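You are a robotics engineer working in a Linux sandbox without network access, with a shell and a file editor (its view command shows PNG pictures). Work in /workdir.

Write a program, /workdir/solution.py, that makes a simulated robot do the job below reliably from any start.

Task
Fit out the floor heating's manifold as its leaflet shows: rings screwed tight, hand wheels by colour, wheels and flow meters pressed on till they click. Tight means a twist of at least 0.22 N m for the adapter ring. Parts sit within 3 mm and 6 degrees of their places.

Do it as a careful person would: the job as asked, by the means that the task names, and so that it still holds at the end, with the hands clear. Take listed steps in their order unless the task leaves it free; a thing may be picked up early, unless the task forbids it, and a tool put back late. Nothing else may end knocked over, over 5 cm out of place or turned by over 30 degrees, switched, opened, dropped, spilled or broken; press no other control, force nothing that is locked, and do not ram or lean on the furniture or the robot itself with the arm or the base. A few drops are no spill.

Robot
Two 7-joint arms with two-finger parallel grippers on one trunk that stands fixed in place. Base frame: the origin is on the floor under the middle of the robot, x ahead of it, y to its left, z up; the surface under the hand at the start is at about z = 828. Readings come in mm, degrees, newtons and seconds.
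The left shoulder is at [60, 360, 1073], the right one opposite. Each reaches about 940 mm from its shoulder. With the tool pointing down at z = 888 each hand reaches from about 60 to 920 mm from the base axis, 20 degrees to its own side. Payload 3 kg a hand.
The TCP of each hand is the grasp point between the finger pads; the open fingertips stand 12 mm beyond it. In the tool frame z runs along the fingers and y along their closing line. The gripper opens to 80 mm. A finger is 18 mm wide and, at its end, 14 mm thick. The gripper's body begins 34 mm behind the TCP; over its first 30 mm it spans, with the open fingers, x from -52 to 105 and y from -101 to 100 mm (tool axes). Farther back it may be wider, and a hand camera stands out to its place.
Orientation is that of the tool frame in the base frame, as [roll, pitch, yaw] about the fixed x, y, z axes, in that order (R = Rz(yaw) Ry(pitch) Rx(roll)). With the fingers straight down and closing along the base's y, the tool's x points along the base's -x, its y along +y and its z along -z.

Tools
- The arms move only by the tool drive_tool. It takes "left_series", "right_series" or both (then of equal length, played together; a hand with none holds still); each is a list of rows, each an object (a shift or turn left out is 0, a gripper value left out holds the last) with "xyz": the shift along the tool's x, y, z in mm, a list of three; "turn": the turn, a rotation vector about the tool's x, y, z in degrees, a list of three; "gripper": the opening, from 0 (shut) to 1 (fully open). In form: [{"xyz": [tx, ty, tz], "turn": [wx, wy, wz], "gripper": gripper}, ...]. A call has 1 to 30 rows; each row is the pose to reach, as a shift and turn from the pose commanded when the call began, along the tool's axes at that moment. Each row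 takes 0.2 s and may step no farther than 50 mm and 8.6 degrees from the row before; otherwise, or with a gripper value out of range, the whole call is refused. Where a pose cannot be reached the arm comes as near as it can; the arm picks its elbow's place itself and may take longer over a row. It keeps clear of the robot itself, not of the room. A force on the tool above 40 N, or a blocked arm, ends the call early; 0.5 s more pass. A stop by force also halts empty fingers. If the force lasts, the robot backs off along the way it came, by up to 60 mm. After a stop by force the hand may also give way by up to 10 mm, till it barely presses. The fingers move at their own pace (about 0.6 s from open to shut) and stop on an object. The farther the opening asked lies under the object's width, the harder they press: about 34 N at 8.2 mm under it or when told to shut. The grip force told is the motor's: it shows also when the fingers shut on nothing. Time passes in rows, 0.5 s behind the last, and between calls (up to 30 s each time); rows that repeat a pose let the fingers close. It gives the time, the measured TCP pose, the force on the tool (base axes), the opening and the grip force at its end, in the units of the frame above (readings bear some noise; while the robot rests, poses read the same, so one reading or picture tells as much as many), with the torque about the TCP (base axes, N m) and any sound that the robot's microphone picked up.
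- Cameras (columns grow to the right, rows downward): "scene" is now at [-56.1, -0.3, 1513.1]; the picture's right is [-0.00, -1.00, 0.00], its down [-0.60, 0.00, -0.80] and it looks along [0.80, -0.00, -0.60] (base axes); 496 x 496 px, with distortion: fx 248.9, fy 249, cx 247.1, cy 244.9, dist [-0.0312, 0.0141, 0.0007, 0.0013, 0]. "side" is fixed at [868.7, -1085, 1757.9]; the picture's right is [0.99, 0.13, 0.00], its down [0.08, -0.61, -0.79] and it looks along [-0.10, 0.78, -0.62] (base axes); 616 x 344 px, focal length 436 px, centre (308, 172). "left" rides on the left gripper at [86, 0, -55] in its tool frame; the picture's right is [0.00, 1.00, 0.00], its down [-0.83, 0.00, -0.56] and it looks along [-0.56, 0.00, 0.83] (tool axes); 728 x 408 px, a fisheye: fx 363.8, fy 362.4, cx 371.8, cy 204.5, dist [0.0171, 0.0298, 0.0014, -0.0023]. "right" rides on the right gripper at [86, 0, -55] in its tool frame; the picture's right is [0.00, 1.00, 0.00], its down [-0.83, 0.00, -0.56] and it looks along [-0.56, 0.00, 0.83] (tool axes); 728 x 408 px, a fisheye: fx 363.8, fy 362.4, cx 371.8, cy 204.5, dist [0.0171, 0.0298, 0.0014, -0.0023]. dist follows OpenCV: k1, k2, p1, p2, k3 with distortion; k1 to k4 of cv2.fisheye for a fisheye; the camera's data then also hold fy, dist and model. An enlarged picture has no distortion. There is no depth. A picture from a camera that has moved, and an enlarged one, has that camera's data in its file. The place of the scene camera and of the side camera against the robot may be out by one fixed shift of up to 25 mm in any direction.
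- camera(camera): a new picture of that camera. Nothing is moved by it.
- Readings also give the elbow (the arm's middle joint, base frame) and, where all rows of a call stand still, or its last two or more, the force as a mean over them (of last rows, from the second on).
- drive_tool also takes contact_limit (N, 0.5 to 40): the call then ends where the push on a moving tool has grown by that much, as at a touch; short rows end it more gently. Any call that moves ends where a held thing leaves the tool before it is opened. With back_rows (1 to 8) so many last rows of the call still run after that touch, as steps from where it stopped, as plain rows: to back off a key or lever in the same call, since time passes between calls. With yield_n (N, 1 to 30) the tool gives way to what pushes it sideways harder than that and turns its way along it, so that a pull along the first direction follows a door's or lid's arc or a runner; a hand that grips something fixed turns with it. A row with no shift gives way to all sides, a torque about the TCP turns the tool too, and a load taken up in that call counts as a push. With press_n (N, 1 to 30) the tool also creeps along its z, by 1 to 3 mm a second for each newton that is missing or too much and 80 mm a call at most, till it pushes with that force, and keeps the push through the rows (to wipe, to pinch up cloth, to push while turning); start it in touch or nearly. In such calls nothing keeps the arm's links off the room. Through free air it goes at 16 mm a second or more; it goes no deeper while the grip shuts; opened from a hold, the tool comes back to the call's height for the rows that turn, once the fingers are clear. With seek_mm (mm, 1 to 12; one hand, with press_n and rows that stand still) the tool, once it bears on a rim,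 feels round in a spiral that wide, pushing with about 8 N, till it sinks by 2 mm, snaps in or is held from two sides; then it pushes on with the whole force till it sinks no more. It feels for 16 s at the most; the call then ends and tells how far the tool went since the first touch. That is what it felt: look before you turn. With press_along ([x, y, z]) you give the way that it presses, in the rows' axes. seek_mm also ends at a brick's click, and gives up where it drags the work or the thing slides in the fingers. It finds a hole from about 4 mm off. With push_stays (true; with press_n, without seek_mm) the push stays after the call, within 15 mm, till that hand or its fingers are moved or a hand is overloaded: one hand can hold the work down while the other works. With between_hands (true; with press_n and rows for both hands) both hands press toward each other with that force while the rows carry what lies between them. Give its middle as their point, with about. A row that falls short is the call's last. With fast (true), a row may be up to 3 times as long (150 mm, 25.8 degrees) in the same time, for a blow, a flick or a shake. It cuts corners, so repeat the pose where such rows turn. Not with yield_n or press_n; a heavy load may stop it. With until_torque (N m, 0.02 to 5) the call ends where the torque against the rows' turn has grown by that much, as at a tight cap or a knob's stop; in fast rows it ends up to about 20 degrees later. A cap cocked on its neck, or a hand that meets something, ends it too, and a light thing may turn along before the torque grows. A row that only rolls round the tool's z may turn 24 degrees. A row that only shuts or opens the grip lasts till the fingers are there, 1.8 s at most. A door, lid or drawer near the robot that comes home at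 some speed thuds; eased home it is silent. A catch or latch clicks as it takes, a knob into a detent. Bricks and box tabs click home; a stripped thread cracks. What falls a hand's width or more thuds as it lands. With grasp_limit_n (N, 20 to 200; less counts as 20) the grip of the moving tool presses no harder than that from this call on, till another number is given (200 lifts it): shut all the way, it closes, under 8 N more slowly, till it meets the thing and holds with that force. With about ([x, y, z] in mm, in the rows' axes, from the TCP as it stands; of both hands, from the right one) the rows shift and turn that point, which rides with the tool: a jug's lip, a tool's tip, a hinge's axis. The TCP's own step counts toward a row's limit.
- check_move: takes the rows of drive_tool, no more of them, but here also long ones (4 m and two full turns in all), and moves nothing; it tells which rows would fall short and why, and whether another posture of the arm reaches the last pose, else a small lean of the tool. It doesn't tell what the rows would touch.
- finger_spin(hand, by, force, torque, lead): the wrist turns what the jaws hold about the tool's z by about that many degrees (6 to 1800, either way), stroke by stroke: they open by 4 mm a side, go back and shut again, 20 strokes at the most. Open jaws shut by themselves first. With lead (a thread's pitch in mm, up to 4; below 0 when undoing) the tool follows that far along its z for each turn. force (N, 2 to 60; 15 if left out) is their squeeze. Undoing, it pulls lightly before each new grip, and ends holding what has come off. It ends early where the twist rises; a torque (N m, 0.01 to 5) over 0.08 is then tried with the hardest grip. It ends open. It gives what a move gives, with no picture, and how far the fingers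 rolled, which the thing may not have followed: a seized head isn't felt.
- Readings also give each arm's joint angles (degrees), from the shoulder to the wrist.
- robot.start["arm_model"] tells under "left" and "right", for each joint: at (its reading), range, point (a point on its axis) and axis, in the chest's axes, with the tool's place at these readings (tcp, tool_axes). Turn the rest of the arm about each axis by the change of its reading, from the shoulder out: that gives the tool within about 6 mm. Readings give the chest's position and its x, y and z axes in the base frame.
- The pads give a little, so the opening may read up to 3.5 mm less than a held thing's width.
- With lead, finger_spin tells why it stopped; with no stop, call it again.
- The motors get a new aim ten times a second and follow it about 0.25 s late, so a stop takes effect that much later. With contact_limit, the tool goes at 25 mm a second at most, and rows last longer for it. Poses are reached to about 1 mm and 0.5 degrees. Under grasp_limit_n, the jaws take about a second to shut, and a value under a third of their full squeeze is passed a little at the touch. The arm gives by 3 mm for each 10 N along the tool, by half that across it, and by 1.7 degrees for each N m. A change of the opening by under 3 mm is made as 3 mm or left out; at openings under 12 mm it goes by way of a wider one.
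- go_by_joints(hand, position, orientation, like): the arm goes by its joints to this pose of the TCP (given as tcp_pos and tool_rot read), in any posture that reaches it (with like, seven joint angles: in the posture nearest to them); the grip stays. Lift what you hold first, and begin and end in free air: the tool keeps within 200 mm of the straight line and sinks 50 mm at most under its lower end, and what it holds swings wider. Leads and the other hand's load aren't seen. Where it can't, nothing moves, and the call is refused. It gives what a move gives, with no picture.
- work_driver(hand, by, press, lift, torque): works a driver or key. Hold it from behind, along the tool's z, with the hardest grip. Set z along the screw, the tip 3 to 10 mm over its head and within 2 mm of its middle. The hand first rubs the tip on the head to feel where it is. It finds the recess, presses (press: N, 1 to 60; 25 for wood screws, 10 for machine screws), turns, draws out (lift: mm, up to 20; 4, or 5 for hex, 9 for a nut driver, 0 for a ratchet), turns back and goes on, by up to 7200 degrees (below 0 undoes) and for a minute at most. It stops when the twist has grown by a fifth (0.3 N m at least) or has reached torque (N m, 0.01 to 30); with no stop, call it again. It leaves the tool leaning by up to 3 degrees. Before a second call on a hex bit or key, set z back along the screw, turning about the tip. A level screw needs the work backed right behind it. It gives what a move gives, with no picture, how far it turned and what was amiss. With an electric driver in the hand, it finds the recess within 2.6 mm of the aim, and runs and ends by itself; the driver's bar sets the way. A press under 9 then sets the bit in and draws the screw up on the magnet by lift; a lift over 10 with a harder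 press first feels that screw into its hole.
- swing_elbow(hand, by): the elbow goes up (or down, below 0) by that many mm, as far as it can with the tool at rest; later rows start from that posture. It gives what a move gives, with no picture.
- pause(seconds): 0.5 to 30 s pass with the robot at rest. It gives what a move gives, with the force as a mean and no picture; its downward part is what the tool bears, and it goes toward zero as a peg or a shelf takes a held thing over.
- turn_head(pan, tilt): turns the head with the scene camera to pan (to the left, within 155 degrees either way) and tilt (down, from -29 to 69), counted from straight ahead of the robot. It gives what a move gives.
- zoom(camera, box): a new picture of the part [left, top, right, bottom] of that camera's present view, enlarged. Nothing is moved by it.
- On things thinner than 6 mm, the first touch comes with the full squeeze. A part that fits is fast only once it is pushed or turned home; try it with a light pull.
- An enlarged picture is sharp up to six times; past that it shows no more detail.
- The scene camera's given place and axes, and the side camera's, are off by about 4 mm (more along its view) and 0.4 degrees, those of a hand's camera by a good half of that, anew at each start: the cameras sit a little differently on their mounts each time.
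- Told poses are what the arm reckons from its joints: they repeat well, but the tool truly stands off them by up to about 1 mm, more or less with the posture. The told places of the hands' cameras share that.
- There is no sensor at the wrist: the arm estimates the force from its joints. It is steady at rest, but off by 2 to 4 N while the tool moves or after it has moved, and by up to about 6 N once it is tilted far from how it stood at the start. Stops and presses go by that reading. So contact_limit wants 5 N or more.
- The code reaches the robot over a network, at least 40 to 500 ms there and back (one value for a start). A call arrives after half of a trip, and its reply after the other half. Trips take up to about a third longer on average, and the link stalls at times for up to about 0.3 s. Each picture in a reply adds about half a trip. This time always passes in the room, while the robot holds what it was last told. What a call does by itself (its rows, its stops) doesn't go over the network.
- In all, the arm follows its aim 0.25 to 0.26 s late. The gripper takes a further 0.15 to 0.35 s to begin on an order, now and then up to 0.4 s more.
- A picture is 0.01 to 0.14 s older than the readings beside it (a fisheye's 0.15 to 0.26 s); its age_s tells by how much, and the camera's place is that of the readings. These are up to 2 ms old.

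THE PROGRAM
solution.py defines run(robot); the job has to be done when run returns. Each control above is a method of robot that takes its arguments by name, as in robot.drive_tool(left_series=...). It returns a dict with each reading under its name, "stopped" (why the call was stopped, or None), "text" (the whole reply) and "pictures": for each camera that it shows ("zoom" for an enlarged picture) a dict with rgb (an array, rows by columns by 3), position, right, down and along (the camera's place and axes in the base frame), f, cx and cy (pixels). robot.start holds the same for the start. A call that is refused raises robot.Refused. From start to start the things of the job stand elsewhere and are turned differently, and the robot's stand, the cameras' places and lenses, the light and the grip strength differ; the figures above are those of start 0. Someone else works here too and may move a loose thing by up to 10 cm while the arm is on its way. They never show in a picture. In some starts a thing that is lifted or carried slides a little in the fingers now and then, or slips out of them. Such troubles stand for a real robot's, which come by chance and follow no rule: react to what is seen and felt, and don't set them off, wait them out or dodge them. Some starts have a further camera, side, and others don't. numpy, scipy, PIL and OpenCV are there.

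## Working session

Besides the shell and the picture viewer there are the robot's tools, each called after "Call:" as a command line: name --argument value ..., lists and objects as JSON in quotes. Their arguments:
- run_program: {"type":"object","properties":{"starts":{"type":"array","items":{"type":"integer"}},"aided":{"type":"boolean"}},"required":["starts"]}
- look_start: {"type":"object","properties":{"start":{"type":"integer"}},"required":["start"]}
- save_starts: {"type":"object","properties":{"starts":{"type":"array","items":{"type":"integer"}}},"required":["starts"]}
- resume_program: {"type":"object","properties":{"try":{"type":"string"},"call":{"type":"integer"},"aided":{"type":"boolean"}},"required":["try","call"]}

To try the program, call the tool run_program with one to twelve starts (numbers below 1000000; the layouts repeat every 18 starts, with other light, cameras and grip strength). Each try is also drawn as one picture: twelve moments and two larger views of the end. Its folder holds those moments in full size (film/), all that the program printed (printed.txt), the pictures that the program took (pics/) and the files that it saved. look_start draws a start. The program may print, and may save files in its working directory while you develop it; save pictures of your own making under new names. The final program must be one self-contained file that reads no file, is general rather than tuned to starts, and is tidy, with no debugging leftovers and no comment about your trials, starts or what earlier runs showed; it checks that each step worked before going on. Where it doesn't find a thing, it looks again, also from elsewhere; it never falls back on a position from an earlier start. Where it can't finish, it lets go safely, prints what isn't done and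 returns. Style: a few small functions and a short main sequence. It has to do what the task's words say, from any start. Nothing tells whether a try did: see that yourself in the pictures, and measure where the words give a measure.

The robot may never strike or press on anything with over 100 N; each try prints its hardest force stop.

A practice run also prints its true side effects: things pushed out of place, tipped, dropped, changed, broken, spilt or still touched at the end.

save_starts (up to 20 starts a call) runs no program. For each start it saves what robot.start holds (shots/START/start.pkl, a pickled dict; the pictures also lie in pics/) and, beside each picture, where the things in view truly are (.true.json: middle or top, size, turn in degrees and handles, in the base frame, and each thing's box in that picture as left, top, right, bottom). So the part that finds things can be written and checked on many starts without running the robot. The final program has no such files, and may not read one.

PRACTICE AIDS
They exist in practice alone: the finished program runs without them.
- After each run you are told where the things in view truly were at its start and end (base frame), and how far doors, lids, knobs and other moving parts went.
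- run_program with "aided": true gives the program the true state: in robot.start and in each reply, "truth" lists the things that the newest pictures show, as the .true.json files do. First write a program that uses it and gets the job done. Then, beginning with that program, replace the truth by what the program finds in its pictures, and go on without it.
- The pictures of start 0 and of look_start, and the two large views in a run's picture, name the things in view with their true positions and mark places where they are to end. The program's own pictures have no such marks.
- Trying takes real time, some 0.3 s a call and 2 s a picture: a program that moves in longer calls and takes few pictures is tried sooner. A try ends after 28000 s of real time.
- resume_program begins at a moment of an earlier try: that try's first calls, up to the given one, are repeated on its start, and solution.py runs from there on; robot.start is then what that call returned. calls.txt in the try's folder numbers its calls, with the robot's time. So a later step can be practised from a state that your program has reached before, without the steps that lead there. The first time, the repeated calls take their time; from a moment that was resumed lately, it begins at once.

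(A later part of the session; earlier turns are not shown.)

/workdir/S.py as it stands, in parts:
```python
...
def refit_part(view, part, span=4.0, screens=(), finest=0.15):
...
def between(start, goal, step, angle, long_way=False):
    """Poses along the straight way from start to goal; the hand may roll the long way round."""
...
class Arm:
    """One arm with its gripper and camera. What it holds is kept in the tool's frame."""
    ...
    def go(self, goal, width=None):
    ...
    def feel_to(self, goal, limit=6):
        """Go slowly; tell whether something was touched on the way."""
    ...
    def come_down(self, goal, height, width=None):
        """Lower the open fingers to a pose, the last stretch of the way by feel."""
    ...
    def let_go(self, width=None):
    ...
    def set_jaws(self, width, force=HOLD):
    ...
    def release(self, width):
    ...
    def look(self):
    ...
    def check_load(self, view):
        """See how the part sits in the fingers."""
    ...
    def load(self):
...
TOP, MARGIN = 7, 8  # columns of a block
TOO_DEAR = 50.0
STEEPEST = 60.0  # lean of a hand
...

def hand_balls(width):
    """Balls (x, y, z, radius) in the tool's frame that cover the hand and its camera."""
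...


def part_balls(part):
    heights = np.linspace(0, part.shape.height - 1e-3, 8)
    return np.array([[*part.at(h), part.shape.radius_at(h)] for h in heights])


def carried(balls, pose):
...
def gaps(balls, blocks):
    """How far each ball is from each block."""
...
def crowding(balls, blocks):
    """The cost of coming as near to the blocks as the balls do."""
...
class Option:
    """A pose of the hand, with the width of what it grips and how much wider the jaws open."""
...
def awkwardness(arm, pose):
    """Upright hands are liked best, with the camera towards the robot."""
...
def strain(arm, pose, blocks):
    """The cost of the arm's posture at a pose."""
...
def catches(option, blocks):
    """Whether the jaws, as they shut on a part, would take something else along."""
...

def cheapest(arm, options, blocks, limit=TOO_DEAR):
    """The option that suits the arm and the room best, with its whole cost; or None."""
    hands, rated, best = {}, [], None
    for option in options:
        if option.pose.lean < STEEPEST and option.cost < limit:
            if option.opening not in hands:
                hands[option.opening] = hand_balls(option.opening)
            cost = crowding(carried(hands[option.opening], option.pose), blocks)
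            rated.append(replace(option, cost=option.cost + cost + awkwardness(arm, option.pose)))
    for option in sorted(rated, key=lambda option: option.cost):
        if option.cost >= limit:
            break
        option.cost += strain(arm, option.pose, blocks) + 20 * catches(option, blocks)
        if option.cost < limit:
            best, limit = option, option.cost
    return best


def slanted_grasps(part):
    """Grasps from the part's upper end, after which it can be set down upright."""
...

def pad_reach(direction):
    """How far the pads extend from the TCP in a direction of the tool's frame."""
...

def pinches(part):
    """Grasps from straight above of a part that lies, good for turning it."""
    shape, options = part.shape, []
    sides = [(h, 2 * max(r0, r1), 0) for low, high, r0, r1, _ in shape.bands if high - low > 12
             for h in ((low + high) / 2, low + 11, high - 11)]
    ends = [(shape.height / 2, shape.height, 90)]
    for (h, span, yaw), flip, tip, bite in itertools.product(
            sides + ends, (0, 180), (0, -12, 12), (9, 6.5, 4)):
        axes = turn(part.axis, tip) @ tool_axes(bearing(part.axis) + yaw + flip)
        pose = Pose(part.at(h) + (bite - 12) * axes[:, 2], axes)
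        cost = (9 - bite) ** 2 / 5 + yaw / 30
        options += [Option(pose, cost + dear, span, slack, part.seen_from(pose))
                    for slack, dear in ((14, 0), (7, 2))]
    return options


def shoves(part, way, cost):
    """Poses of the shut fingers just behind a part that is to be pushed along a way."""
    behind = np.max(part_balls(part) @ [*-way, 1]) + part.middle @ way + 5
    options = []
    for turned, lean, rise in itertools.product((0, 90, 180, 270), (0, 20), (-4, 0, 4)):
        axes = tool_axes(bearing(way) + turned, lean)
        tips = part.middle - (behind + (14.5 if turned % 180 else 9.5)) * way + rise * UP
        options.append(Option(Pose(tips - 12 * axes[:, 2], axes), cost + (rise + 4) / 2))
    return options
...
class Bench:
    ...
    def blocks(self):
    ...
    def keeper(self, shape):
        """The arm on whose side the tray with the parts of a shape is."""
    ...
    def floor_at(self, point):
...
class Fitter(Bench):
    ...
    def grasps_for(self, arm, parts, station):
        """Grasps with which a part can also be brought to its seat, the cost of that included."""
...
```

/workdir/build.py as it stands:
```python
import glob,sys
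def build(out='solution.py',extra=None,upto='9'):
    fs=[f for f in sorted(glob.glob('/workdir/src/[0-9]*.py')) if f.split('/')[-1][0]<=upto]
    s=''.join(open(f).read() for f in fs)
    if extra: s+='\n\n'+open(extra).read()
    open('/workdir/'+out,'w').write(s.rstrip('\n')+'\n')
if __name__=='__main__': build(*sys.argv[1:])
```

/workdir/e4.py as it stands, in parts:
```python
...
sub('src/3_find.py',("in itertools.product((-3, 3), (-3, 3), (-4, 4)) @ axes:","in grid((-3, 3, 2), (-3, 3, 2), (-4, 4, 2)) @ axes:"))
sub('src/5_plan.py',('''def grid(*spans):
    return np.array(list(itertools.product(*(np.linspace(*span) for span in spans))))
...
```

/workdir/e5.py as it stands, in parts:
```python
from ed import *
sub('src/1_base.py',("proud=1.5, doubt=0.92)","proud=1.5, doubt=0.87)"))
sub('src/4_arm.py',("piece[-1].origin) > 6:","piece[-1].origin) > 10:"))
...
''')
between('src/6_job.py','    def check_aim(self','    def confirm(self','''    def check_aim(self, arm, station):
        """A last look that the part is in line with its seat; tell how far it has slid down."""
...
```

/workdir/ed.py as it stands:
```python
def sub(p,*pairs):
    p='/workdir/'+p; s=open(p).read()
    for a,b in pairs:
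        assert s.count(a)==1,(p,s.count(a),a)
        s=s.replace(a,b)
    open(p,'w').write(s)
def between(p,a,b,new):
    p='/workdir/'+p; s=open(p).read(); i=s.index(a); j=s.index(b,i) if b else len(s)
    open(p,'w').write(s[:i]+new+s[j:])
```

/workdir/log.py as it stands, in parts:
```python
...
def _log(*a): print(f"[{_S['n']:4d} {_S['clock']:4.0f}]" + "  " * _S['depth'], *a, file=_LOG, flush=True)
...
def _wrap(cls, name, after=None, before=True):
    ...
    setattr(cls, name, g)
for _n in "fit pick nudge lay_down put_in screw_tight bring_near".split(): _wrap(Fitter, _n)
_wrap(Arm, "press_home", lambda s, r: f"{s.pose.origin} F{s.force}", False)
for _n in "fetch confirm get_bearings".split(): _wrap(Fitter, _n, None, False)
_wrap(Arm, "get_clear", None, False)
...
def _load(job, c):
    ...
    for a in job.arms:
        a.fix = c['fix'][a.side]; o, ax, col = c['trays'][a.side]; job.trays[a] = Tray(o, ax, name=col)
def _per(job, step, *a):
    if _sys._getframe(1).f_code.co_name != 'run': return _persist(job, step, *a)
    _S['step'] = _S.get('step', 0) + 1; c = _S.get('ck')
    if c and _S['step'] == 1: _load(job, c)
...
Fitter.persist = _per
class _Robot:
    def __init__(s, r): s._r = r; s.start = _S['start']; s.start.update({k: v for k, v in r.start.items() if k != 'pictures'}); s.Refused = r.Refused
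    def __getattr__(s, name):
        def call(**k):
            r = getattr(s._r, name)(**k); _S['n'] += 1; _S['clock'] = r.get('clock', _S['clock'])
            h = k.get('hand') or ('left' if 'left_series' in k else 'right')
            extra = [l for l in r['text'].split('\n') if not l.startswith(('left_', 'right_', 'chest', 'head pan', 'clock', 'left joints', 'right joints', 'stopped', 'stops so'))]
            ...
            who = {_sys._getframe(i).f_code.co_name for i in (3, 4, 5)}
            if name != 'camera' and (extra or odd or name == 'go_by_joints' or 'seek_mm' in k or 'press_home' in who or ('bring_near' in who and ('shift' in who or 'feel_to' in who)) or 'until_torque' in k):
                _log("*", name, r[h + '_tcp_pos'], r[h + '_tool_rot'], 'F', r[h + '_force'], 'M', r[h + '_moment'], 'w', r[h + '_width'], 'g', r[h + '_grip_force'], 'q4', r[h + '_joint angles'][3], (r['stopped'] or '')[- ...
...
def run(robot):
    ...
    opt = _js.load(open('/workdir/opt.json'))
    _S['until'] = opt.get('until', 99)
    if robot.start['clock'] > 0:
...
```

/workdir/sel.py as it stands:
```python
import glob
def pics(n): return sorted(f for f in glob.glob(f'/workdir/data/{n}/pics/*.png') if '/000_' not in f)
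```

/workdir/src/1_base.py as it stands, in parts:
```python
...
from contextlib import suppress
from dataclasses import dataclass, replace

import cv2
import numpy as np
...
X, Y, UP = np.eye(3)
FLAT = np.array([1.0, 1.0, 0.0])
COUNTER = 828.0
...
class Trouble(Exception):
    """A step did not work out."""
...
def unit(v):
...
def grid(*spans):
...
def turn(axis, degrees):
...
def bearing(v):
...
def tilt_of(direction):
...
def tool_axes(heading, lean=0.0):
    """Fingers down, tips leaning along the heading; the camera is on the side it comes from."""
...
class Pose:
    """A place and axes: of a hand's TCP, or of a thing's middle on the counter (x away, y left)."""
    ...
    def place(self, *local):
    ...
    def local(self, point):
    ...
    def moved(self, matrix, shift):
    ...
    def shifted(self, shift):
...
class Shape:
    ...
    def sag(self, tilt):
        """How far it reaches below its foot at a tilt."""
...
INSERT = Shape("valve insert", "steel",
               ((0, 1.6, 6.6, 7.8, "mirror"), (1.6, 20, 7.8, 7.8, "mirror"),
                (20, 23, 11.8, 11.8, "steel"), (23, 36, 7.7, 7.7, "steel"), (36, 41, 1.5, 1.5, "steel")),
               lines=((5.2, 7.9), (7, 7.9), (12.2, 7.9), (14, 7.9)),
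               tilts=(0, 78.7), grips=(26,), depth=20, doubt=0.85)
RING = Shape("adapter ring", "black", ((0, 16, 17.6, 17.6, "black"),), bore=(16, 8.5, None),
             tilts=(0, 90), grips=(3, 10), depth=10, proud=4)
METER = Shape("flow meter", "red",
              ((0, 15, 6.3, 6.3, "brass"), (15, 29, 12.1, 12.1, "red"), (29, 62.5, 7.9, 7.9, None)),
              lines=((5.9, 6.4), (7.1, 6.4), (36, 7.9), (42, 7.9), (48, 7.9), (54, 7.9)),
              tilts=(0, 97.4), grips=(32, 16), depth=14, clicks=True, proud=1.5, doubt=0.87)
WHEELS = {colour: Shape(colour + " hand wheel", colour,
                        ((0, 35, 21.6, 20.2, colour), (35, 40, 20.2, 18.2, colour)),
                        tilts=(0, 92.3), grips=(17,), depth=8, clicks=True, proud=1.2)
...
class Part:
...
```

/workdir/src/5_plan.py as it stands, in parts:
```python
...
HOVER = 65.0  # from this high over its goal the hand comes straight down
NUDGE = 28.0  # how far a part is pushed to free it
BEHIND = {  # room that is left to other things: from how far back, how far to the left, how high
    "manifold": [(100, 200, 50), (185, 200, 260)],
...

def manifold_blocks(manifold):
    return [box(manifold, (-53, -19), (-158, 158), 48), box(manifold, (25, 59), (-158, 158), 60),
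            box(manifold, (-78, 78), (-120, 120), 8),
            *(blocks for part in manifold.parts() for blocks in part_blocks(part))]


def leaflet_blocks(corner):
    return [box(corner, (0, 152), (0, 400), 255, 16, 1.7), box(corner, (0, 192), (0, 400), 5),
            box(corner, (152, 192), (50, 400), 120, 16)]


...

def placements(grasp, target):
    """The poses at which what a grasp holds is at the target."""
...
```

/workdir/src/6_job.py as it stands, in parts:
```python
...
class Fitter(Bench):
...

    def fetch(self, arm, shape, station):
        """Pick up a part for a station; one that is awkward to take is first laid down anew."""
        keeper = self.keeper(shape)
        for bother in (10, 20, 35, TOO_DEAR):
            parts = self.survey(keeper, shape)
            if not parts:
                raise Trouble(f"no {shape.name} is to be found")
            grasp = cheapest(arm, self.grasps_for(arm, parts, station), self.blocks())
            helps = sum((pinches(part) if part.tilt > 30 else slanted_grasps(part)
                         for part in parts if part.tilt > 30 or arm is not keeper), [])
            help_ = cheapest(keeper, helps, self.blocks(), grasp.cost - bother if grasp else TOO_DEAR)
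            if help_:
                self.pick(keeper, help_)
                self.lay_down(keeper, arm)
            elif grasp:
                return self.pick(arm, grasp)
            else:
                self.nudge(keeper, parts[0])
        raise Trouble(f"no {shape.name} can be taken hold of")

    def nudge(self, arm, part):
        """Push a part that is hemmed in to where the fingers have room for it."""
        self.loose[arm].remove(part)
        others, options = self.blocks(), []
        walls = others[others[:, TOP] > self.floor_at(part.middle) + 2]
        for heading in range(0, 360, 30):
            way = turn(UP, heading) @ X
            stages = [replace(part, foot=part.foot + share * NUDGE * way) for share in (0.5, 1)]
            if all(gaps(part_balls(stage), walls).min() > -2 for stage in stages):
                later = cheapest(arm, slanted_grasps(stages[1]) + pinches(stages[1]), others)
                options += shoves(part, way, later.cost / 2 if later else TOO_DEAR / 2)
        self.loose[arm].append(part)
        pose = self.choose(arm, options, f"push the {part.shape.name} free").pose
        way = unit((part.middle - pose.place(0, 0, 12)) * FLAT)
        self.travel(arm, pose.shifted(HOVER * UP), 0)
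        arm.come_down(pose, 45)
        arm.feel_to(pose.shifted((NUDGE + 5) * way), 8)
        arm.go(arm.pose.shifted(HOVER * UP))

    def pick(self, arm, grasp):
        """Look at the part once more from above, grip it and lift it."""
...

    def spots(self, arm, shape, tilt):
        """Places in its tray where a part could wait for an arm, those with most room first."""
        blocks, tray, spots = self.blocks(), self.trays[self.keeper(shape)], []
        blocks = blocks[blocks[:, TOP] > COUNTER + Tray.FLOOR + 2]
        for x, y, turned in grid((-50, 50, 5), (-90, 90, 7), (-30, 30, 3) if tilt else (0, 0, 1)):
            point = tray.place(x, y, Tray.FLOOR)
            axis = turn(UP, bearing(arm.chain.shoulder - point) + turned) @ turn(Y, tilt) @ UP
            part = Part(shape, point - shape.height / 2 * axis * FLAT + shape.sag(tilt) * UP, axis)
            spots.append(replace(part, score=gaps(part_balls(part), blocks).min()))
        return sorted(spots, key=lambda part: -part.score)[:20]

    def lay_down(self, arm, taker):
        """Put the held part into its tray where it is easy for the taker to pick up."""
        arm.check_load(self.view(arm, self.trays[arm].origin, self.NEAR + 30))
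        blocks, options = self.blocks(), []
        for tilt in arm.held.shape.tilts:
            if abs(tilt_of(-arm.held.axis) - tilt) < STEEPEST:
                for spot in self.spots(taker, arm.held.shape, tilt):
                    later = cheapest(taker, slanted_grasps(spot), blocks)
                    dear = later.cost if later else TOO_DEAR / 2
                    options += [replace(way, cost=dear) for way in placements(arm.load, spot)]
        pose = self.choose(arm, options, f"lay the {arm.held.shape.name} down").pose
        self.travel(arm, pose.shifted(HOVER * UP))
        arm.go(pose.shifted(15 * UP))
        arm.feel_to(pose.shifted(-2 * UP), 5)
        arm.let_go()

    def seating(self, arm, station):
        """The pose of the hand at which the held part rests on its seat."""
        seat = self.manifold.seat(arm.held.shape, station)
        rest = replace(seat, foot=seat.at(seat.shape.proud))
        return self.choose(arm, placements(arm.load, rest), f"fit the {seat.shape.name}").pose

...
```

```bash
cd /workdir && cat > e6.py <<'E'
from ed import *
between('src/5_plan.py','def cheapest(arm','def slanted_grasps','''def cheapest(arm, options, blocks, limit=TOO_DEAR):
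    """The option that suits the arm and the room best, with its whole cost; or None."""
    rated, best = [replace(option, cost=option.cost + awkwardness(arm, option.pose))
                   for option in options if option.cost < limit and option.pose.lean < STEEPEST], None
    for option in sorted(rated, key=lambda option: option.cost):
        if option.cost < limit:
            option.cost += crowding(carried(hand_balls(option.opening), option.pose), blocks)
        if option.cost < limit:
            option.cost += strain(arm, option.pose, blocks) + 20 * catches(option, blocks)
        if option.cost < limit:
            best, limit = option, option.cost
    return best


''')
between('src/5_plan.py','def pinches(part)','def shoves','''def pinches(part):
    """Grasps from above, however skew, of a part that lies: good for moving and turning it."""
    height, options = part.shape.height, []
    rays = np.array([turn(part.axis, angle) @ unit(np.cross(part.axis, UP)) for angle in range(0, 360, 15)])
    skin = np.vstack([ball[:3] + ball[3] * rays for ball in part_balls(part, 40)])
    for yaw, lean, tip in grid((0, 345, 24), (-50, 50, 5), (-14, 14, 3)):
        heading = bearing(part.axis) + yaw
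        axes = turn(turn(UP, heading) @ X, tip) @ tool_axes(heading, lean)
        lowest = pad_reach(-axes[2]) + 3 * axes[2, 2]
        for h, bite in grid((8, height - 8, round(height / 11)), (4, 9, 3)):
            pose = Pose(part.at(h) - 3 * axes[:, 2] + (lowest - bite) * UP, axes)
            x, y, _ = pose.local(skin).T
            between_pads, amid_pads = y[abs(x) < 9.5], y[abs(x) < 5]
            if len(amid_pads):
                span = np.ptp(between_pads)
                pose = pose.shifted((between_pads.min() + span / 2) * axes[:, 1])
                cost = ((9 - bite) ** 2 / 5 + span - np.ptp(amid_pads) + abs(h - height / 2) / 12
                        + 3 * abs(axes[:, 1] @ part.axis))
                options += [Option(pose, cost + dear, round(span), slack, part.seen_from(pose))
                            for slack, dear in ((14, 0), (7, 2))]
    return options


''')
sub('src/5_plan.py',('''def part_balls(part):
    heights = np.linspace(0, part.shape.height - 1e-3, 8)''','''def part_balls(part, count=8):
    heights = np.linspace(0, part.shape.height - 1e-3, count)'''),
('def hand_balls(width):','@lru_cache(maxsize=200)\ndef hand_balls(width):'))
sub('src/1_base.py',('from dataclasses import dataclass, replace\n','from dataclasses import dataclass, replace\nfrom functools import lru_cache\n'))
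E
python3 e6.py && cat > t48.py <<'E'
from t31 import *
rng=np.random.default_rng(int(sys.argv[1])); SH={'i':INSERT,'r':RING,'m':METER,'w':WHEELS['red']}
sh=SH[sys.argv[2]]; N=int(sys.argv[3]); zone=sys.argv[4]
for k in range(N):
    n=int(rng.integers(18)); j,P=bench(n); arm=j.keeper(sh); T=j.trays[arm]
    if j.manifold.origin[0]>760: j.manifold=j.manifold.shifted(-42*j.manifold.axes[:,0])
    for s,ps in P.items(): j.loose[j.keeper(s)]+=ps[1:] if s is sh else ps
    if sh is not INSERT: j.loose[j.left]=[p for p in j.loose[j.left] if p.shape is not INSERT]; j.manifold=replace(j.manifold,fitted=tuple((INSERT,k) for k in range(4)))
    if arm is j.right: j.loose[j.left]=[]; j.manifold=replace(j.manifold,fitted=j.manifold.fitted+tuple((RING,k) for k in range(4)))
    if sh is METER: j.loose[arm]=[p for p in j.loose[arm] if p.shape is METER]; j.manifold=replace(j.manifold,fitted=j.manifold.fitted+tuple((w,k) for k,w in enumerate(WHEELS.values())))
    B=j.blocks()
    while True:
        inward=-np.sign(T.origin[1])
        c=T.place(rng.uniform(-95,95),rng.uniform(-125,125),0) if zone=='in' else T.place(rng.uniform(-130,110),inward*rng.uniform(130,260),0)
        fl=j.floor_at(c); t=sh.tilts[1]; ax=turn(UP,rng.uniform(0,360))@turn(Y,t)@UP
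        p=Part(sh,c*FLAT-sh.height/2*ax*FLAT+(fl+sh.sag(t))*UP,ax)
        W=B[B[:,TOP]>fl+2]; bl=part_balls(p,14)[1:-1]
        g=gaps(bl,W).min()
        if -1<g<(12 if zone=='in' else 25): break
    j.loose[arm].append(p); t0=time.time()
    gr=cheapest(arm,j.grasps_for(arm,[p],1),j.blocks()); t1=time.time(); pin=cheapest(arm,pinches(p),j.blocks())
    print(n,'T',T.local(p.middle)[:2].round(),'M',j.manifold.local(p.middle)[:2].round(),f'g{g:.0f} b{bearing(p.axis):.0f}',desc(gr),pin and f'{pin.cost:.1f} span{pin.span:.0f}+{pin.slack} lean{pin.pose.lean:.0f} skew{np.degrees(np.arcsin(abs(pin.held.axis[1]))):.0f}',round(t1-t0,1),round(time.time()-t1,1),flush=True)
E
python3 build.py S.py; (timeout 500 python3 t48.py 1 i 25 in > o1.txt 2>&1 & sleep 2; timeout 500 python3 t48.py 2 i 25 out > o2.txt 2>&1; wait); cat o1.txt; echo; cat o2.txt
```

```text
8 T [-17.  12.] M [-33. 331.] g-1 b10 41.0(h1,s51) 2.4 span23+14 lean0 skew15 0.6 0.5
9 T [-73.  31.] M [-85. 343.] g1 b-80 NONE 3.2 span41+14 lean0 skew71 0.3 0.6
6 T [  -8. -109.] M [ -6. 213.] g1 b-129 NONE 9.5 span39+14 lean25 skew58 0.3 3.3
11 T [65.  2.] M [ 57. 310.] g6 b-176 NONE 3.1 span16+14 lean0 skew0 0.3 0.5
17 T [-81. -61.] M [-79. 284.] g3 b-85 34.7(h-85,s51) 4.6 span42+14 lean25 skew79 0.3 0.9
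13 T [-74. -74.] M [-63. 248.] g3 b102 32.7(h102,s51) 6.5 span41+14 lean0 skew71 0.4 1.4
3 T [   0. -106.] M [-62. 213.] g9 b176 12.9(h-4,s-51) 7.7 span24+14 lean14 skew25 0.3 1.9
5 T [-55. -92.] M [-79. 236.] g4 b-178 4.8(h2,s-51) 2.6 span24+14 lean0 skew29 0.3 0.5
4 T [-39.  67.] M [-75. 379.] g4 b-171 NONE 3.2 span38+14 lean0 skew58 0.3 0.5
14 T [-39.  87.] M [-42. 404.] g1 b45 NONE 3.4 span41+14 lean0 skew71 0.3 0.5
17 T [24. 48.] M [ 44. 371.] g1 b-172 4.8(h8,s-51) 1.1 span24+14 lean0 skew0 0.2 0.4
13 T [-23.   1.] M [-20. 329.] g3 b6 NONE 9.1 span23+14 lean28 skew11 0.3 2.4
3 T [-11. -73.] M [-74. 246.] g11 b-34 4.3(h-34,s45) 0.4 span24+14 lean0 skew0 0.2 0.4
8 T [ 54. -62.] M [ 39. 257.] g7 b27 NONE 5.6 span42+14 lean25 skew79 0.3 0.9
16 T [-77.  25.] M [-104.  333.] g2 b94 NONE 3.3 span42+14 lean0 skew79 0.2 0.5
17 T [-65. -29.] M [-57. 312.] g5 b7 4.3(h7,s36) 0.3 span24+14 lean0 skew0 0.2 0.4
6 T [-70. -28.] M [-64. 297.] g11 b122 13.0(h-58,s-51) 4.6 span27+14 lean25 skew29 0.3 0.7
1 T [81. 31.] M [ 86. 365.] g-1 b42 NONE 10.5 span41+14 lean0 skew71 0.3 3.0
2 T [  -6. -102.] M [ 16. 224.] g2 b-133 NONE 10.4 span41+14 lean0 skew71 0.2 3.1
2 T [-83. -83.] M [-61. 238.] g1 b100 6.8(h100,s45) 3.3 span23+14 lean25 skew15 0.2 0.5
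8 T [  16. -109.] M [  2. 210.] g1 b19 NONE 10.2 span24+14 lean28 skew3 0.4 3.1
9 T [62. 61.] M [ 46. 385.] g-0 b46 NONE 8.9 span27+14 lean25 skew29 0.2 2.3
13 T [-58. -64.] M [-48. 260.] g5 b178 10.4(h-2,s-51) 10.9 span42+14 lean0 skew79 0.4 3.0
14 T [78.  4.] M [ 76. 322.] g3 b109 30.4(h109,s45) 4.0 span41+14 lean0 skew71 0.2 0.5
3 T [81. 41.] M [ 14. 363.] g2 b58 NONE 2.9 span38+14 lean0 skew58 0.2 0.4

15 T [-117. -166.] M [-72. 149.] g2 b-123 NONE 7.0 span39+14 lean25 skew58 0.2 1.6
4 T [ -85. -175.] M [-119.  136.] g22 b-176 4.8(h4,s-51) 0.4 span24+14 lean0 skew0 0.3 0.4
12 T [-105. -156.] M [-95. 148.] g13 b-42 NONE 3.3 span23+14 lean25 skew15 0.3 0.6
16 T [ -78. -143.] M [-81. 166.] g1 b14 NONE 7.1 span41+14 lean0 skew71 0.2 1.6
9 T [ -89. -154.] M [-84. 157.] g7 b-143 5.6(h-143,s45) 7.8 span24+14 lean50 skew15 0.2 1.9
12 T [-127. -169.] M [-116.  135.] g22 b4 NONE 0.4 span24+14 lean0 skew0 0.3 0.4
11 T [-128. -149.] M [-133.  155.] g19 b76 4.7(h76,s36) 2.2 span23+14 lean25 skew15 0.2 0.5
14 T [-116. -157.] M [-116.  159.] g13 b-157 5.0(h-157,s36) 0.5 span24+14 lean0 skew0 0.2 0.4
17 T [-115. -154.] M [-129.  198.] g17 b164 6.4(h-16,s-51) 1.1 span24+14 lean25 skew0 0.4 0.4
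13 T [-109. -191.] M [-86. 129.] g1 b-148 6.9(h-148,s36) 3.5 span24+14 lean0 skew29 0.4 0.5
9 T [ -93. -181.] M [-86. 130.] g2 b-155 4.9(h-155,s36) 3.1 span23+14 lean25 skew15 0.2 0.4
11 T [ -93. -186.] M [-97. 118.] g2 b-145 4.9(h-145,s36) 3.0 span24+14 lean0 skew29 0.2 0.4
14 T [ 101. -258.] M [102.  60.] g12 b88 NONE None 0.2 4.4
17 T [-114. -152.] M [-129.  200.] g15 b129 8.1(h-51,s-45) 2.5 span24+14 lean0 skew29 0.3 0.5
13 T [ -12. -162.] M [  8. 168.] g5 b-171 NONE 25.5 span23+7 lean14 skew17 0.3 4.5
1 T [  51. -177.] M [ 74. 155.] g0 b-124 NONE 31.6 span31+14 lean0 skew44 0.3 4.7
8 T [-101. -236.] M [-113.   81.] g21 b-113 26.3(h-103,s45) 3.0 span38+14 lean0 skew58 0.4 0.5
3 T [ -39. -181.] M [-99. 137.] g15 b-98 49.3(h-89,s51) 3.0 span38+14 lean0 skew58 0.3 0.5
15 T [-127. -155.] M [-83. 158.] g8 b5 NONE 0.6 span24+14 lean0 skew0 0.2 0.4
10 T [  88. -161.] M [ 82. 164.] g4 b62 NONE None 0.2 4.5
15 T [-120. -132.] M [-78. 182.] g9 b-39 NONE 4.2 span16+14 lean0 skew0 0.2 0.6
10 T [  85. -153.] M [ 78. 172.] g1 b-28 NONE None 0.1 4.2
9 T [  54. -148.] M [ 58. 176.] g3 b-20 NONE 45.3 span39+7 lean50 skew58 0.2 4.2
7 T [-103. -150.] M [-57. 178.] g-1 b76 5.0(h76,s36) 2.2 span23+14 lean25 skew15 0.3 0.4
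4 T [ -55. -159.] M [-88. 153.] g5 b-72 NONE 5.0 span24+7 lean25 skew0 0.2 0.7
```

```bash
cd /workdir && cat > t49.py <<'E'
from viz import *
R='035_start70'; c=pickle.load(open(f'runs/{R}/ck_157.pkl','rb')); M=Manifold(*c['m'])
ims=[]
for k in (176,181):
    v=rview(R,k); pts=[]
    for x,top in ((-36.2,48),(42,60)):
        for y,r in ((127,17),(143,15),(158,11)):
            pts+=[M.place(x+r*np.cos(a),y,top-17+r*np.sin(a)) for a in np.linspace(0,np.pi,12)]
    pts+=[M.place(x,y,3) for x in np.linspace(-78,78,30) for y in (100,120)]
    ims.append(overlay(v,[np.array(pts)],M.place(0,135,30),90,700))
sheet(ims,2)
E
python3 t49.py
```

```text
(no output)
```

View /workdir/pics/z.png

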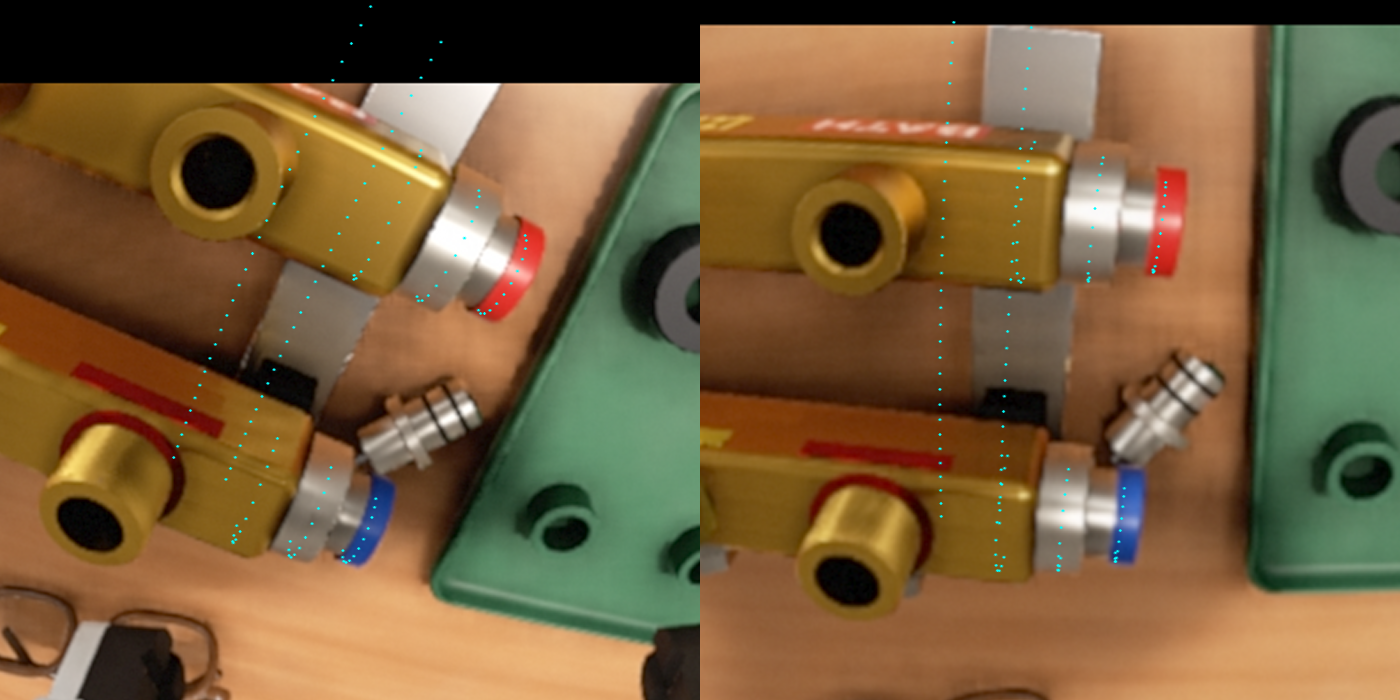

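```bash
cd /workdir && cat > t49.py <<'E'
from viz import *
R='035_start68'; c=pickle.load(open(f'runs/{R}/ck_645.pkl','rb')); M=Manifold(*c['m'])
m=picmap(R); ims=[]
for k in [k for k in sorted(m) if 620<k<650][-4:]:
    v=rview(R,k); pts=[]
    for x,top in ((-36.2,48),(42,60)):
        for y,r in ((-135,17),(-148,16),(-163,12)):
            pts+=[M.place(x+r*np.cos(a),y,top-17+r*np.sin(a)) for a in np.linspace(0,np.pi,12)]
    pts+=[M.place(x,y,3) for x in np.linspace(-78,78,30) for y in (-110,-140)]
    ims.append(overlay(v,[np.array(pts)],M.place(0,-115,30),130,500,txt=str(k)))
sheet(ims,2)
E
python3 t49.py
```

```text
(no output)
```

View /workdir/pics/z.png

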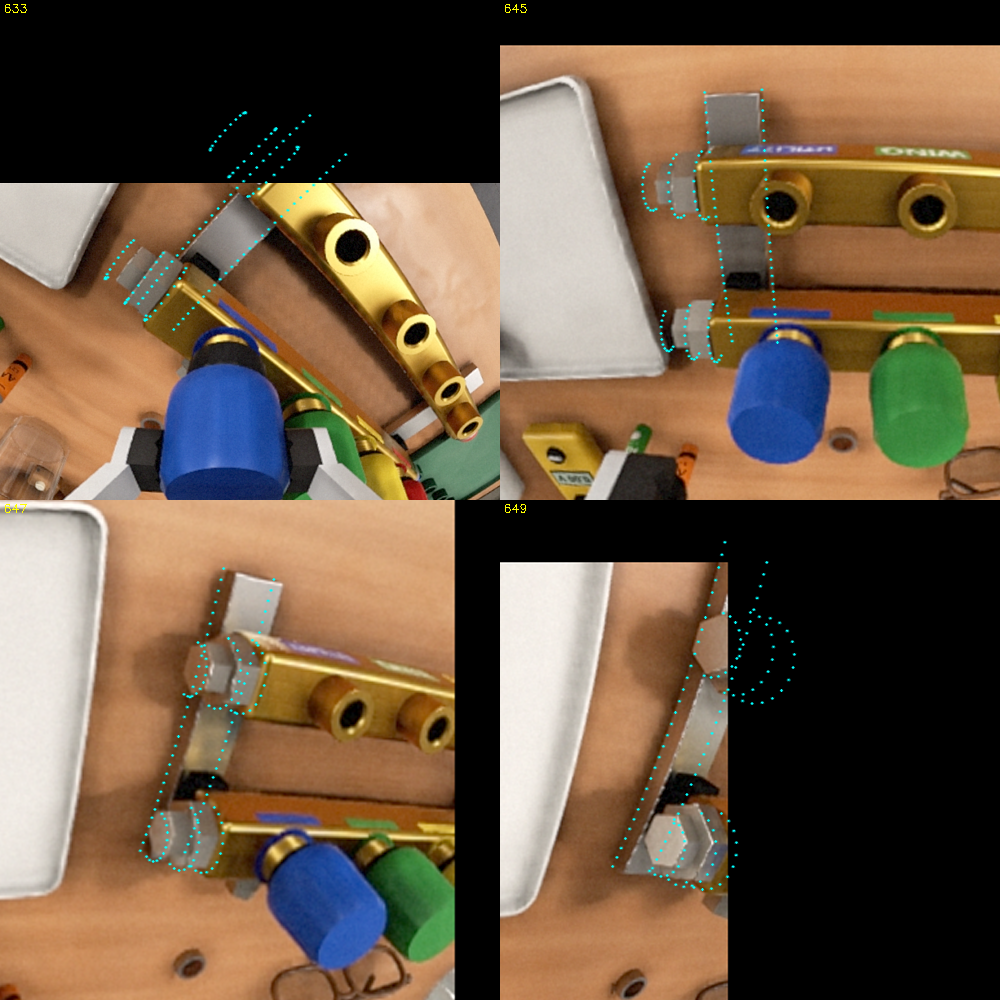

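```bash
cd /workdir && cat > e7.py <<'E'
from ed import *
between('src/5_plan.py','def manifold_blocks','def leaflet_blocks','''def manifold_blocks(manifold):
    bars = [box(manifold, (x - half, x + half), (-end, end), height + half)
            for x, height in ((manifold.FRONT, 31), (manifold.BACK, 43))
            for half, end in ((17, 148), (12, 163))]
    feet = [box(manifold, (-78, 78), (side * 110, side * 140), 7) for side in (-1, 1)]
    return [*bars, *feet, box(manifold, (-53, 59), (-140, 140), 8),
            *(blocks for part in manifold.parts() for blocks in part_blocks(part))]


''')
between('src/5_plan.py','def shoves','def placements','')
sub('src/5_plan.py',('NUDGE = 28.0  # how far a part is pushed to free it\n',''))
between('src/6_job.py','    def fetch(self','    def spots(self','''    def fetch(self, arm, shape, station):
        """Pick up a part for a station; one that is awkward to take is first laid down anew."""
        keeper = self.keeper(shape)
        for bother in (10, 20, 35, TOO_DEAR):
            parts = self.survey(keeper, shape)
            if not parts:
                raise Trouble(f"no {shape.name} is to be found")
            grasp = cheapest(arm, self.grasps_for(arm, parts, station), self.blocks())
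            helps = (help_ for part in parts if part.tilt > 30 or arm is not keeper
                     for help_ in (pinches(part) if part.tilt > 30 else slanted_grasps(part)))
            limit = grasp.cost - bother if grasp else TOO_DEAR
            help_ = limit > 0 and cheapest(keeper, helps, self.blocks(), limit)
            if help_:
                self.pick(keeper, help_, narrowest=8)
                self.lay_down(keeper, arm)
            elif grasp:
                return self.pick(arm, grasp, narrowest=grasp.span - 3.7)
            else:
                break
        raise Trouble(f"no {shape.name} can be taken hold of")

    def pick(self, arm, grasp, narrowest):
        """Look at the part once more from above, grip it and lift it."""
        planned, arm.aim = grasp.held.carried_by(grasp.pose), grasp.pose
        loose, tray = (things[self.keeper(planned.shape)] for things in (self.loose, self.trays))
        part = min(loose, key=lambda part: np.linalg.norm(part.middle - planned.middle))
        screens = [other for other in loose if other is not part] + tray.cups()
        self.travel(arm, grasp.pose.shifted(HOVER * UP), Arm.OPEN)
        seen = refit_part(arm.look(), part, 4, screens)
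        if seen.score < 0.8 * part.shape.doubt or np.linalg.norm(seen.foot - part.foot) > 5:
            raise Trouble(f"the {part.shape.name} is no longer where it was")
        matrix = turn(UP, bearing(seen.axis) - bearing(part.axis))
        pose = grasp.pose.moved(matrix, seen.foot - matrix @ part.foot)
        arm.come_down(pose, 45, grasp.opening)
        arm.set_jaws(0)
        if not narrowest < arm.width < grasp.span + 2.5:
            arm.release(grasp.opening)
            raise Trouble(f"the fingers have not got the {part.shape.name}")
        arm.held, arm.grasp, arm.attempts_left = grasp.held, grasp, 2
        loose.remove(part)
        arm.go(pose.shifted(HOVER * UP))

''')
between('src/6_job.py','    def spots(self','    def seating(self','''    def spots(self, arm, shape, tilt):
        """Places in its tray where a part could wait for an arm, the roomiest of each heading."""
        blocks, tray, spots = self.blocks(), self.trays[self.keeper(shape)], []
        blocks = blocks[blocks[:, TOP] > COUNTER + Tray.FLOOR + 2]
        for turned in (0, 30, -30, 90, -90, 180) if tilt else (0,):
            parts = []
            for x, y in grid((-50, 50, 5), (-90, 90, 7)):
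                point = tray.place(x, y, Tray.FLOOR)
                axis = turn(UP, bearing(arm.chain.shoulder - point) + turned) @ turn(Y, tilt) @ UP
                foot = point - shape.height / 2 * axis * FLAT + shape.sag(tilt) * UP
                parts.append(Part(shape, foot, axis))
            parts.sort(key=lambda part: -gaps(part_balls(part), blocks).min())
            spots += parts[:8 if tilt else 20]
        return spots

    def lay_down(self, arm, taker):
        """Put the held part into its tray where it is easy for the taker to pick up."""
        arm.check_load(self.view(arm, self.trays[arm].origin, self.NEAR + 30))
        blocks, options = self.blocks(), []
        for tilt in arm.held.shape.tilts:
            if abs(tilt_of(-arm.held.axis) - tilt) < STEEPEST:
                for spot in self.spots(taker, arm.held.shape, tilt):
                    later = cheapest(taker, slanted_grasps(spot), blocks, TOO_DEAR / 2)
                    dear = later.cost if later else TOO_DEAR / 2
                    options += [replace(way, cost=dear) for way in placements(arm.load, spot)]
        pose = self.choose(arm, options, f"lay the {arm.held.shape.name} down").pose
        self.travel(arm, pose.shifted(HOVER * UP))
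        arm.go(pose.shifted(15 * UP))
        arm.feel_to(pose.shifted(-2 * UP), 5)
        arm.let_go()

''')
E
python3 e7.py && cat > t50.py <<'E'
from t31 import *
R='035_start70'; c=pickle.load(open(f'runs/{R}/ck_157.pkl','rb'))
r=Fake(); r.start=c['start']; j=Fitter(r); vars(j).update(c['plain']); SH={s.name:s for s in (INSERT,RING)}
j.manifold=Manifold(*c['m'],fitted=tuple((SH[n],k) for n,k in c['fitted']))
for a in j.arms: o,ax,col=c['trays'][a.side]; j.trays[a]=Tray(o,ax,name=col)
p=Part(INSERT,np.array([783.4,259.6,835.7]),turn(UP,-43)@turn(Y,78.7)@UP); L=j.left
j.loose[L]=[p]+[Part(RING,np.array([722,y,832.]),UP) for y in (306,370,435,512)]
pin=cheapest(L,pinches(p),j.blocks(),200)
print(pin.cost,pin.span,pin.slack,pin.pose.lean,pin.pose.heading,pin.held.axis,pin.pose.origin)
B=j.blocks(); g=gaps(carried(hand_balls(pin.opening),pin.pose),B); 
for k in np.argsort(g.min(0))[:8]: print(B[k].round(1),g[:,k].min().round(1),hand_balls(pin.opening)[g[:,k].argmin()])
print(strain(L,pin.pose,B),catches(pin,B),awkwardness(L,pin.pose))
E
python3 t50.py
```

```text
11.119811167009535 35 14 50.0 92.0 [ 0.6  -0.69  0.41] [796.29 256.8  845.38]
[   0.    0.    1.    0. 3000. 3000.    0.  828.    2.    0.] 2.4 [-9.5 24.5 12.   0. ]
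[765.3 402.3   1.    0.   99.  130.    0.  832.    2.    0. ] 3.8 [-52. -30. -47.   0.]
[722.  306.    1.    0.    0.    0.   17.6 848.    6.    0. ] 3.9 [-20.    72.14 -34.     0.  ]
[792.6  77.8   1.   -0.1  12.  163.    0.  883.    6.    0. ] 4.0 [  9.5 -24.5  12.    0. ]
[766.3 274.3   1.    0.   99.    2.    0.  840.5   3.    0. ] 5.3 [ -9.5 -45.5 -12.    0. ]
[814.3 306.7   1.    0.    0.    0.   11.5 846.    6.    0. ] 5.9 [-20.   -14.43 -34.     0.  ]
[784.  259.1   0.7  -0.7   0.8   7.6   0.2 843.7   6.    0. ] 6.2 [-9.5 24.5 12.   0. ]
[804.6 239.9   0.7  -0.7   6.4   7.6   0.1 850.3   6.    0. ] 6.9 [  9.5 -24.5  12.    0. ]
0.0 False 3.3179687895746364
```

```bash
cd /workdir && cat > e8.py <<'E'
from ed import *
sub('log.py',("a.fix = c['fix'][a.side];","a.fix = c['fix'][a.side][:3];"),
('"fit pick nudge lay_down put_in screw_tight bring_near"','"fit pick lay_down put_in screw_tight bring_near"'),
("for _n in \"fetch confirm get_bearings\"","_wrap(Arm, 'feel_in', None, False)\nfor _n in \"fetch confirm get_bearings\""),
("'seek_mm' in k or","'press_n' in k or"),
("""        def call(**k):
            r = getattr""","""        def call(**k):
            _inject(name, k)
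            r = getattr"""),
("class _Robot:","""def _inject(name, k):
    plan = _S.get('drops', {}).get(str(_S.get('step')))
    if name != 'drive_tool' or not plan or 'job' not in _S: return
    for arm in _S['job'].arms:
        rows = k.get(arm.side + '_series')
        if rows and arm.held and len(rows) > 1 and 'xyz' in rows[0]:
            plan[0] -= 1
            if plan[0] == -1:
                i = int(plan[1] * (len(rows) - 1))
                rows += [dict(rows[-1]) for _ in range(8)]
                for n, row in enumerate(rows):
                    if n >= i: row['gripper'] = (arm.width + 7) / 80 if n < i + 4 else 0
                _log('INJECT drop', arm.pose.origin, '->', arm.pose.place(*rows[i]['xyz']), i, len(rows) - 8)
class _Robot:"""),
("    _S['step'] = _S.get('step', 0) + 1; c","    _S['job'] = job; _S['step'] = _S.get('step', 0) + 1; c"),
("    _S['until'] = opt.get('until', 99)","    _S['until'] = opt.get('until', 99); _S['drops'] = opt.get('drops', {})"),
)
E
python3 e8.py; echo '{"ck":"035_start70/ck_157.pkl","until":6}' > opt.json; python3 build.py solution.py log.py
```

```text
(no output)
```

Call:
resume_program --try "035_start70" --call 157

```text
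start 70: the program ran to its end; ended at 537 s after 189 calls; force stops 0; side effects: none; picture: runs/036_start70/film.png
truly, at the start (base frame, mm): heating manifold middle [790.0, 77.0, 868.0], turned -98.0 degrees; valve insert middle [840.0, 484.0, 852.0], turned -156.0 degrees; valve insert middle [768.0, 475.0, 852.0], turned 175.0 degrees; valve insert middle [844.0, 384.0, 852.0], turned 108.0 degrees; valve insert middle [852.0, 293.0, 852.0], turned -124.0 degrees; adapter ring middle [717.0, 511.0, 840.0], turned -89.0 degrees; red hand wheel middle [698.0, -157.0, 852.0], turned -92.0 degrees; flow meter middle [816.0, -324.0, 844.0], turned -161.0 degrees; adapter ring middle [722.0, 434.0, 840.0], turned -89.0 degrees; yellow hand wheel middle [795.0, -226.0, 852.0], turned 44.0 degrees; flow meter middle [772.0, -368.0, 863.0], turned 24.0 degrees; adapter ring middle [723.0, 370.0, 840.0], turned -89.0 degrees; green hand wheel middle [695.0, -230.0, 852.0], turned -92.0 degrees; flow meter middle [723.0, -296.0, 863.0], turned -92.0 degrees; adapter ring middle [723.0, 306.0, 840.0], turned -89.0 degrees; blue hand wheel middle [802.0, -161.0, 852.0], turned -92.0 degrees
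truly, at the end (base frame, mm): heating manifold middle [751.0, 84.0, 868.0], turned -98.0 degrees; valve insert middle [797.0, 109.0, 908.0], turned -130.0 degrees; valve insert middle [789.0, 48.0, 908.0], turned 155.0 degrees; valve insert middle [780.0, -14.0, 908.0], turned 87.0 degrees; valve insert middle [787.0, 245.0, 840.0], turned -103.0 degrees; adapter ring middle [718.0, 510.0, 840.0], turned -89.0 degrees; red hand wheel middle [698.0, -157.0, 852.0], turned -92.0 degrees; flow meter middle [816.0, -324.0, 844.0], turned -161.0 degrees; adapter ring middle [723.0, 433.0, 840.0], turned -89.0 degrees; yellow hand wheel middle [795.0, -226.0, 852.0], turned 44.0 degrees; flow meter middle [772.0, -368.0, 863.0], turned 24.0 degrees; adapter ring middle [724.0, 369.0, 840.0], turned -89.0 degrees; green hand wheel middle [695.0, -230.0, 852.0], turned -92.0 degrees; flow meter middle [723.0, -296.0, 863.0], turned -92.0 degrees; adapter ring middle [724.0, 305.0, 840.0], turned -89.0 degrees; blue hand wheel middle [802.0, -161.0, 852.0], turned -92.0 degrees
TROUBLE 173 pick the valve insert has slipped out of the fingers
TROUBLE 195 fetch no valve insert is to be found
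TROUBLE 218 fetch no valve insert is to be found
TROUBLE 241 fetch no valve insert is to be found
TROUBLE 262 fetch no valve insert is to be found
TROUBLE 283 fetch no valve insert is to be found
TROUBLE 303 fetch no valve insert is to be found
TROUBLE 325 pick something is in the way of the left fingers
TROUBLE 344 fetch no valve insert is to be found
Stopped, because no valve insert is to be found. Not done: valve insert at station 1, adapter ring at station 4, adapter ring at station 3, adapter ring at station 2, adapter ring at station 1, tightening at station 1, tightening at station 2, tightening at station 3, tightening at station 4, red hand wheel at station 1, yellow hand wheel at station 2, green hand wheel at station 3, blue hand wheel at station 4, flow meter at station 1, flow meter at station 2, flow meter at station 3, flow meter at station 4.
real 353 cpu 75 sim 537.3
```

```bash
cd /workdir && cut -c1-260 runs/036_start70/log.txt | grep -v "inspect $" | head -70; python3 - <<'E'
from viz import *
R='036_start70'
calls=[l for l in open(f'runs/{R}/calls.txt')]; print(calls[:2],calls[156:176])
m=picmap(R); print(sorted(m))
E
```

```text
[ 157    0] fit valve insert 0
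[ 161  240]   inspect <valve insert [782.8 258.3 835.7] t79 b-44 s1.02>
[ 161  240]   survey ada[723. 370.]t0:2.09 ada[722. 434.]t0:2.08 ada[724. 306.]t0:1.98 ada[717. 511.]t0:1.90 val[783. 258.]t79:1.02
[ 161  240]   pick left <opt 13.9 at [795.6 255.3 845.3] h91 lean50 span35+14>
[ 164  252]     see/pick d[-0.1  0.9  0. ] turn 0.5 s0.88
[ 168  257]     feel_to False miss [0.3 1.  0.9] F[ 0.8  0.7 -0.5]
[ 172  262]     set_jaws 0 w27.5 F[ 0.9 -0.7 -2.8]
[ 173  263]     * drive_tool [796.4, 256.3, 908.8] [179.5, -49.9, -87.7] F [0.8, -1.4, -1.6] M [-0.14, 0.05, -0.24] w 0.0 g 31.9 q4 76.2 stopped in row 3 (left hand): the held thing left the tool; the commanded pose is now the measured one []
[ 173  263]     TROUBLE the valve insert has slipped out of the fingers 
[ 174  264] fit valve insert 0
[ 195  297]   survey ada[723. 433.]t0:2.07 ada[724. 369.]t0:2.07 ada[725. 305.]t0:2.03 ada[718. 510.]t0:1.95
[ 195  297]   TROUBLE no valve insert is to be found 
[ 196  298] fit valve insert 0
[ 218  333]   survey ada[724. 369.]t0:2.12 ada[723. 433.]t0:2.06 ada[725. 304.]t0:2.01 ada[717. 510.]t0:1.94
[ 218  333]   TROUBLE no valve insert is to be found 
[ 219  334] fit valve insert 0
[ 241  371]   survey ada[724. 369.]t0:2.09 ada[723. 433.]t0:2.06 ada[725. 305.]t0:2.00 ada[718. 510.]t0:1.94
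[ 241  371]   TROUBLE no valve insert is to be found 
[ 242  372] fit valve insert 0
[ 262  401]   survey ada[724. 368.]t0:2.09 ada[723. 433.]t0:2.09 ada[725. 304.]t0:1.99 ada[718. 510.]t0:1.92
[ 262  401]   TROUBLE no valve insert is to be found 
[ 263  402] fit valve insert 0
[ 283  432]   survey ada[724. 368.]t0:2.10 ada[723. 432.]t0:2.08 ada[725. 304.]t0:1.99 ada[717. 509.]t0:1.94
[ 283  432]   TROUBLE no valve insert is to be found 
[ 283  432] fit valve insert 0
[ 303  462]   survey ada[724. 369.]t0:2.10 ada[723. 433.]t0:2.06 ada[725. 305.]t0:2.01 ada[717. 510.]t0:1.93
[ 303  462]   TROUBLE no valve insert is to be found 
[ 304  463] fit valve insert 0
[ 320  487]   inspect <valve insert [805.4 234.9 835.7] t79 b152 s0.92>
[ 320  487]   survey ada[724. 370.]t0:2.11 ada[723. 434.]t0:2.07 ada[725. 305.]t0:1.99 ada[718. 511.]t0:1.93 val[805. 235.]t79:0.92
[ 320  487]   pick left <opt 31.1 at [787.9 248.9 848.7] h-73 lean25 span35+7>
[ 322  496]     see/pick d[-0.8 -1.1  0. ] turn 2.1 s1.05
[ 325  501]     feel_to True miss [ 0.9  1.  10.3] F[ 3.4 -1.   0.3]
[ 325  501]     TROUBLE something is in the way of the left fingers 
[ 326  502] fit valve insert 0
[ 344  532]   survey ada[724. 369.]t0:2.11 ada[723. 433.]t0:2.08 ada[725. 305.]t0:2.02 ada[718. 510.]t0:1.93
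[ 344  532]   TROUBLE no valve insert is to be found 
['1 2.4 s drive_tool\n', '2 4.5 s drive_tool\n'] ['157 234.2 s camera\n', '158 236.8 s drive_tool\n', '159 236.9 s camera\n', '160 239.8 s drive_tool\n', '161 239.8 s camera\n', '162 250.8 s drive_tool\n', '163 251.5 s drive_tool\n', '164 251.6 s camera\n', '165 252.7 s drive_tool\n', '166 253.7 s drive_tool\n', '167 254.6 s drive_tool\n', '168 257.0 s drive_tool\n', '169 257.9 s drive_tool\n', '170 258.9 s drive_tool\n', '171 259.9 s drive_tool\n', '172 261.6 s drive_tool\n', '173 263.0 s drive_tool\n', '174 264.2 s drive_tool\n', '175 269.4 s drive_tool\n', '176 270.2 s drive_tool\n']
[157, 159, 161, 164, 177, 179, 181, 183, 185, 187, 189, 191, 193, 195, 198, 200, 202, 204, 206, 208, 210, 212, 214, 216, 218, 221, 223, 225, 227, 229, 231, 233, 235, 237, 239, 241, 244, 246, 248, 250, 252, 254, 256, 258, 260, 262, 265, 267, 269, 271, 273, 275, 277, 279, 281, 283, 285, 287, 289, 291, 293, 295, 297, 299, 301, 303, 306, 308, 310, 312, 314, 316, 318, 320, 322, 328, 330, 332, 334, 336, 338, 340, 342, 344]
```

```bash
cd /workdir && python3 - <<'E'
from viz import *
R='036_start70'
ims=[overlay(rview(R,k),[],np.array([787,245,840.]),70,250,txt=str(k)) for k in (164,177,179,181,183,185,187,189,191,193,195,318,320,322,328)]
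sheet(ims,5)
E
```

```text
Traceback (most recent call last):
  File "<stdin>", line 3, in <module>
  File "/workdir/viz.py", line 52, in rview
    if run not in _c: _c[run]=(picmap(run),ckfix(run))
                                           ~~~~~^^^^^
  File "/workdir/viz.py", line 50, in ckfix
    f=sorted(glob.glob(f'/workdir/runs/{run}/ck_*.pkl'))[0]; return pickle.load(open(f,'rb'))
      ~~~~~~~~~~~~~~~~~~~~~~~~~~~~~~~~~~~~~~~~~~~~~~~~~~^^^
IndexError: list index out of range
```

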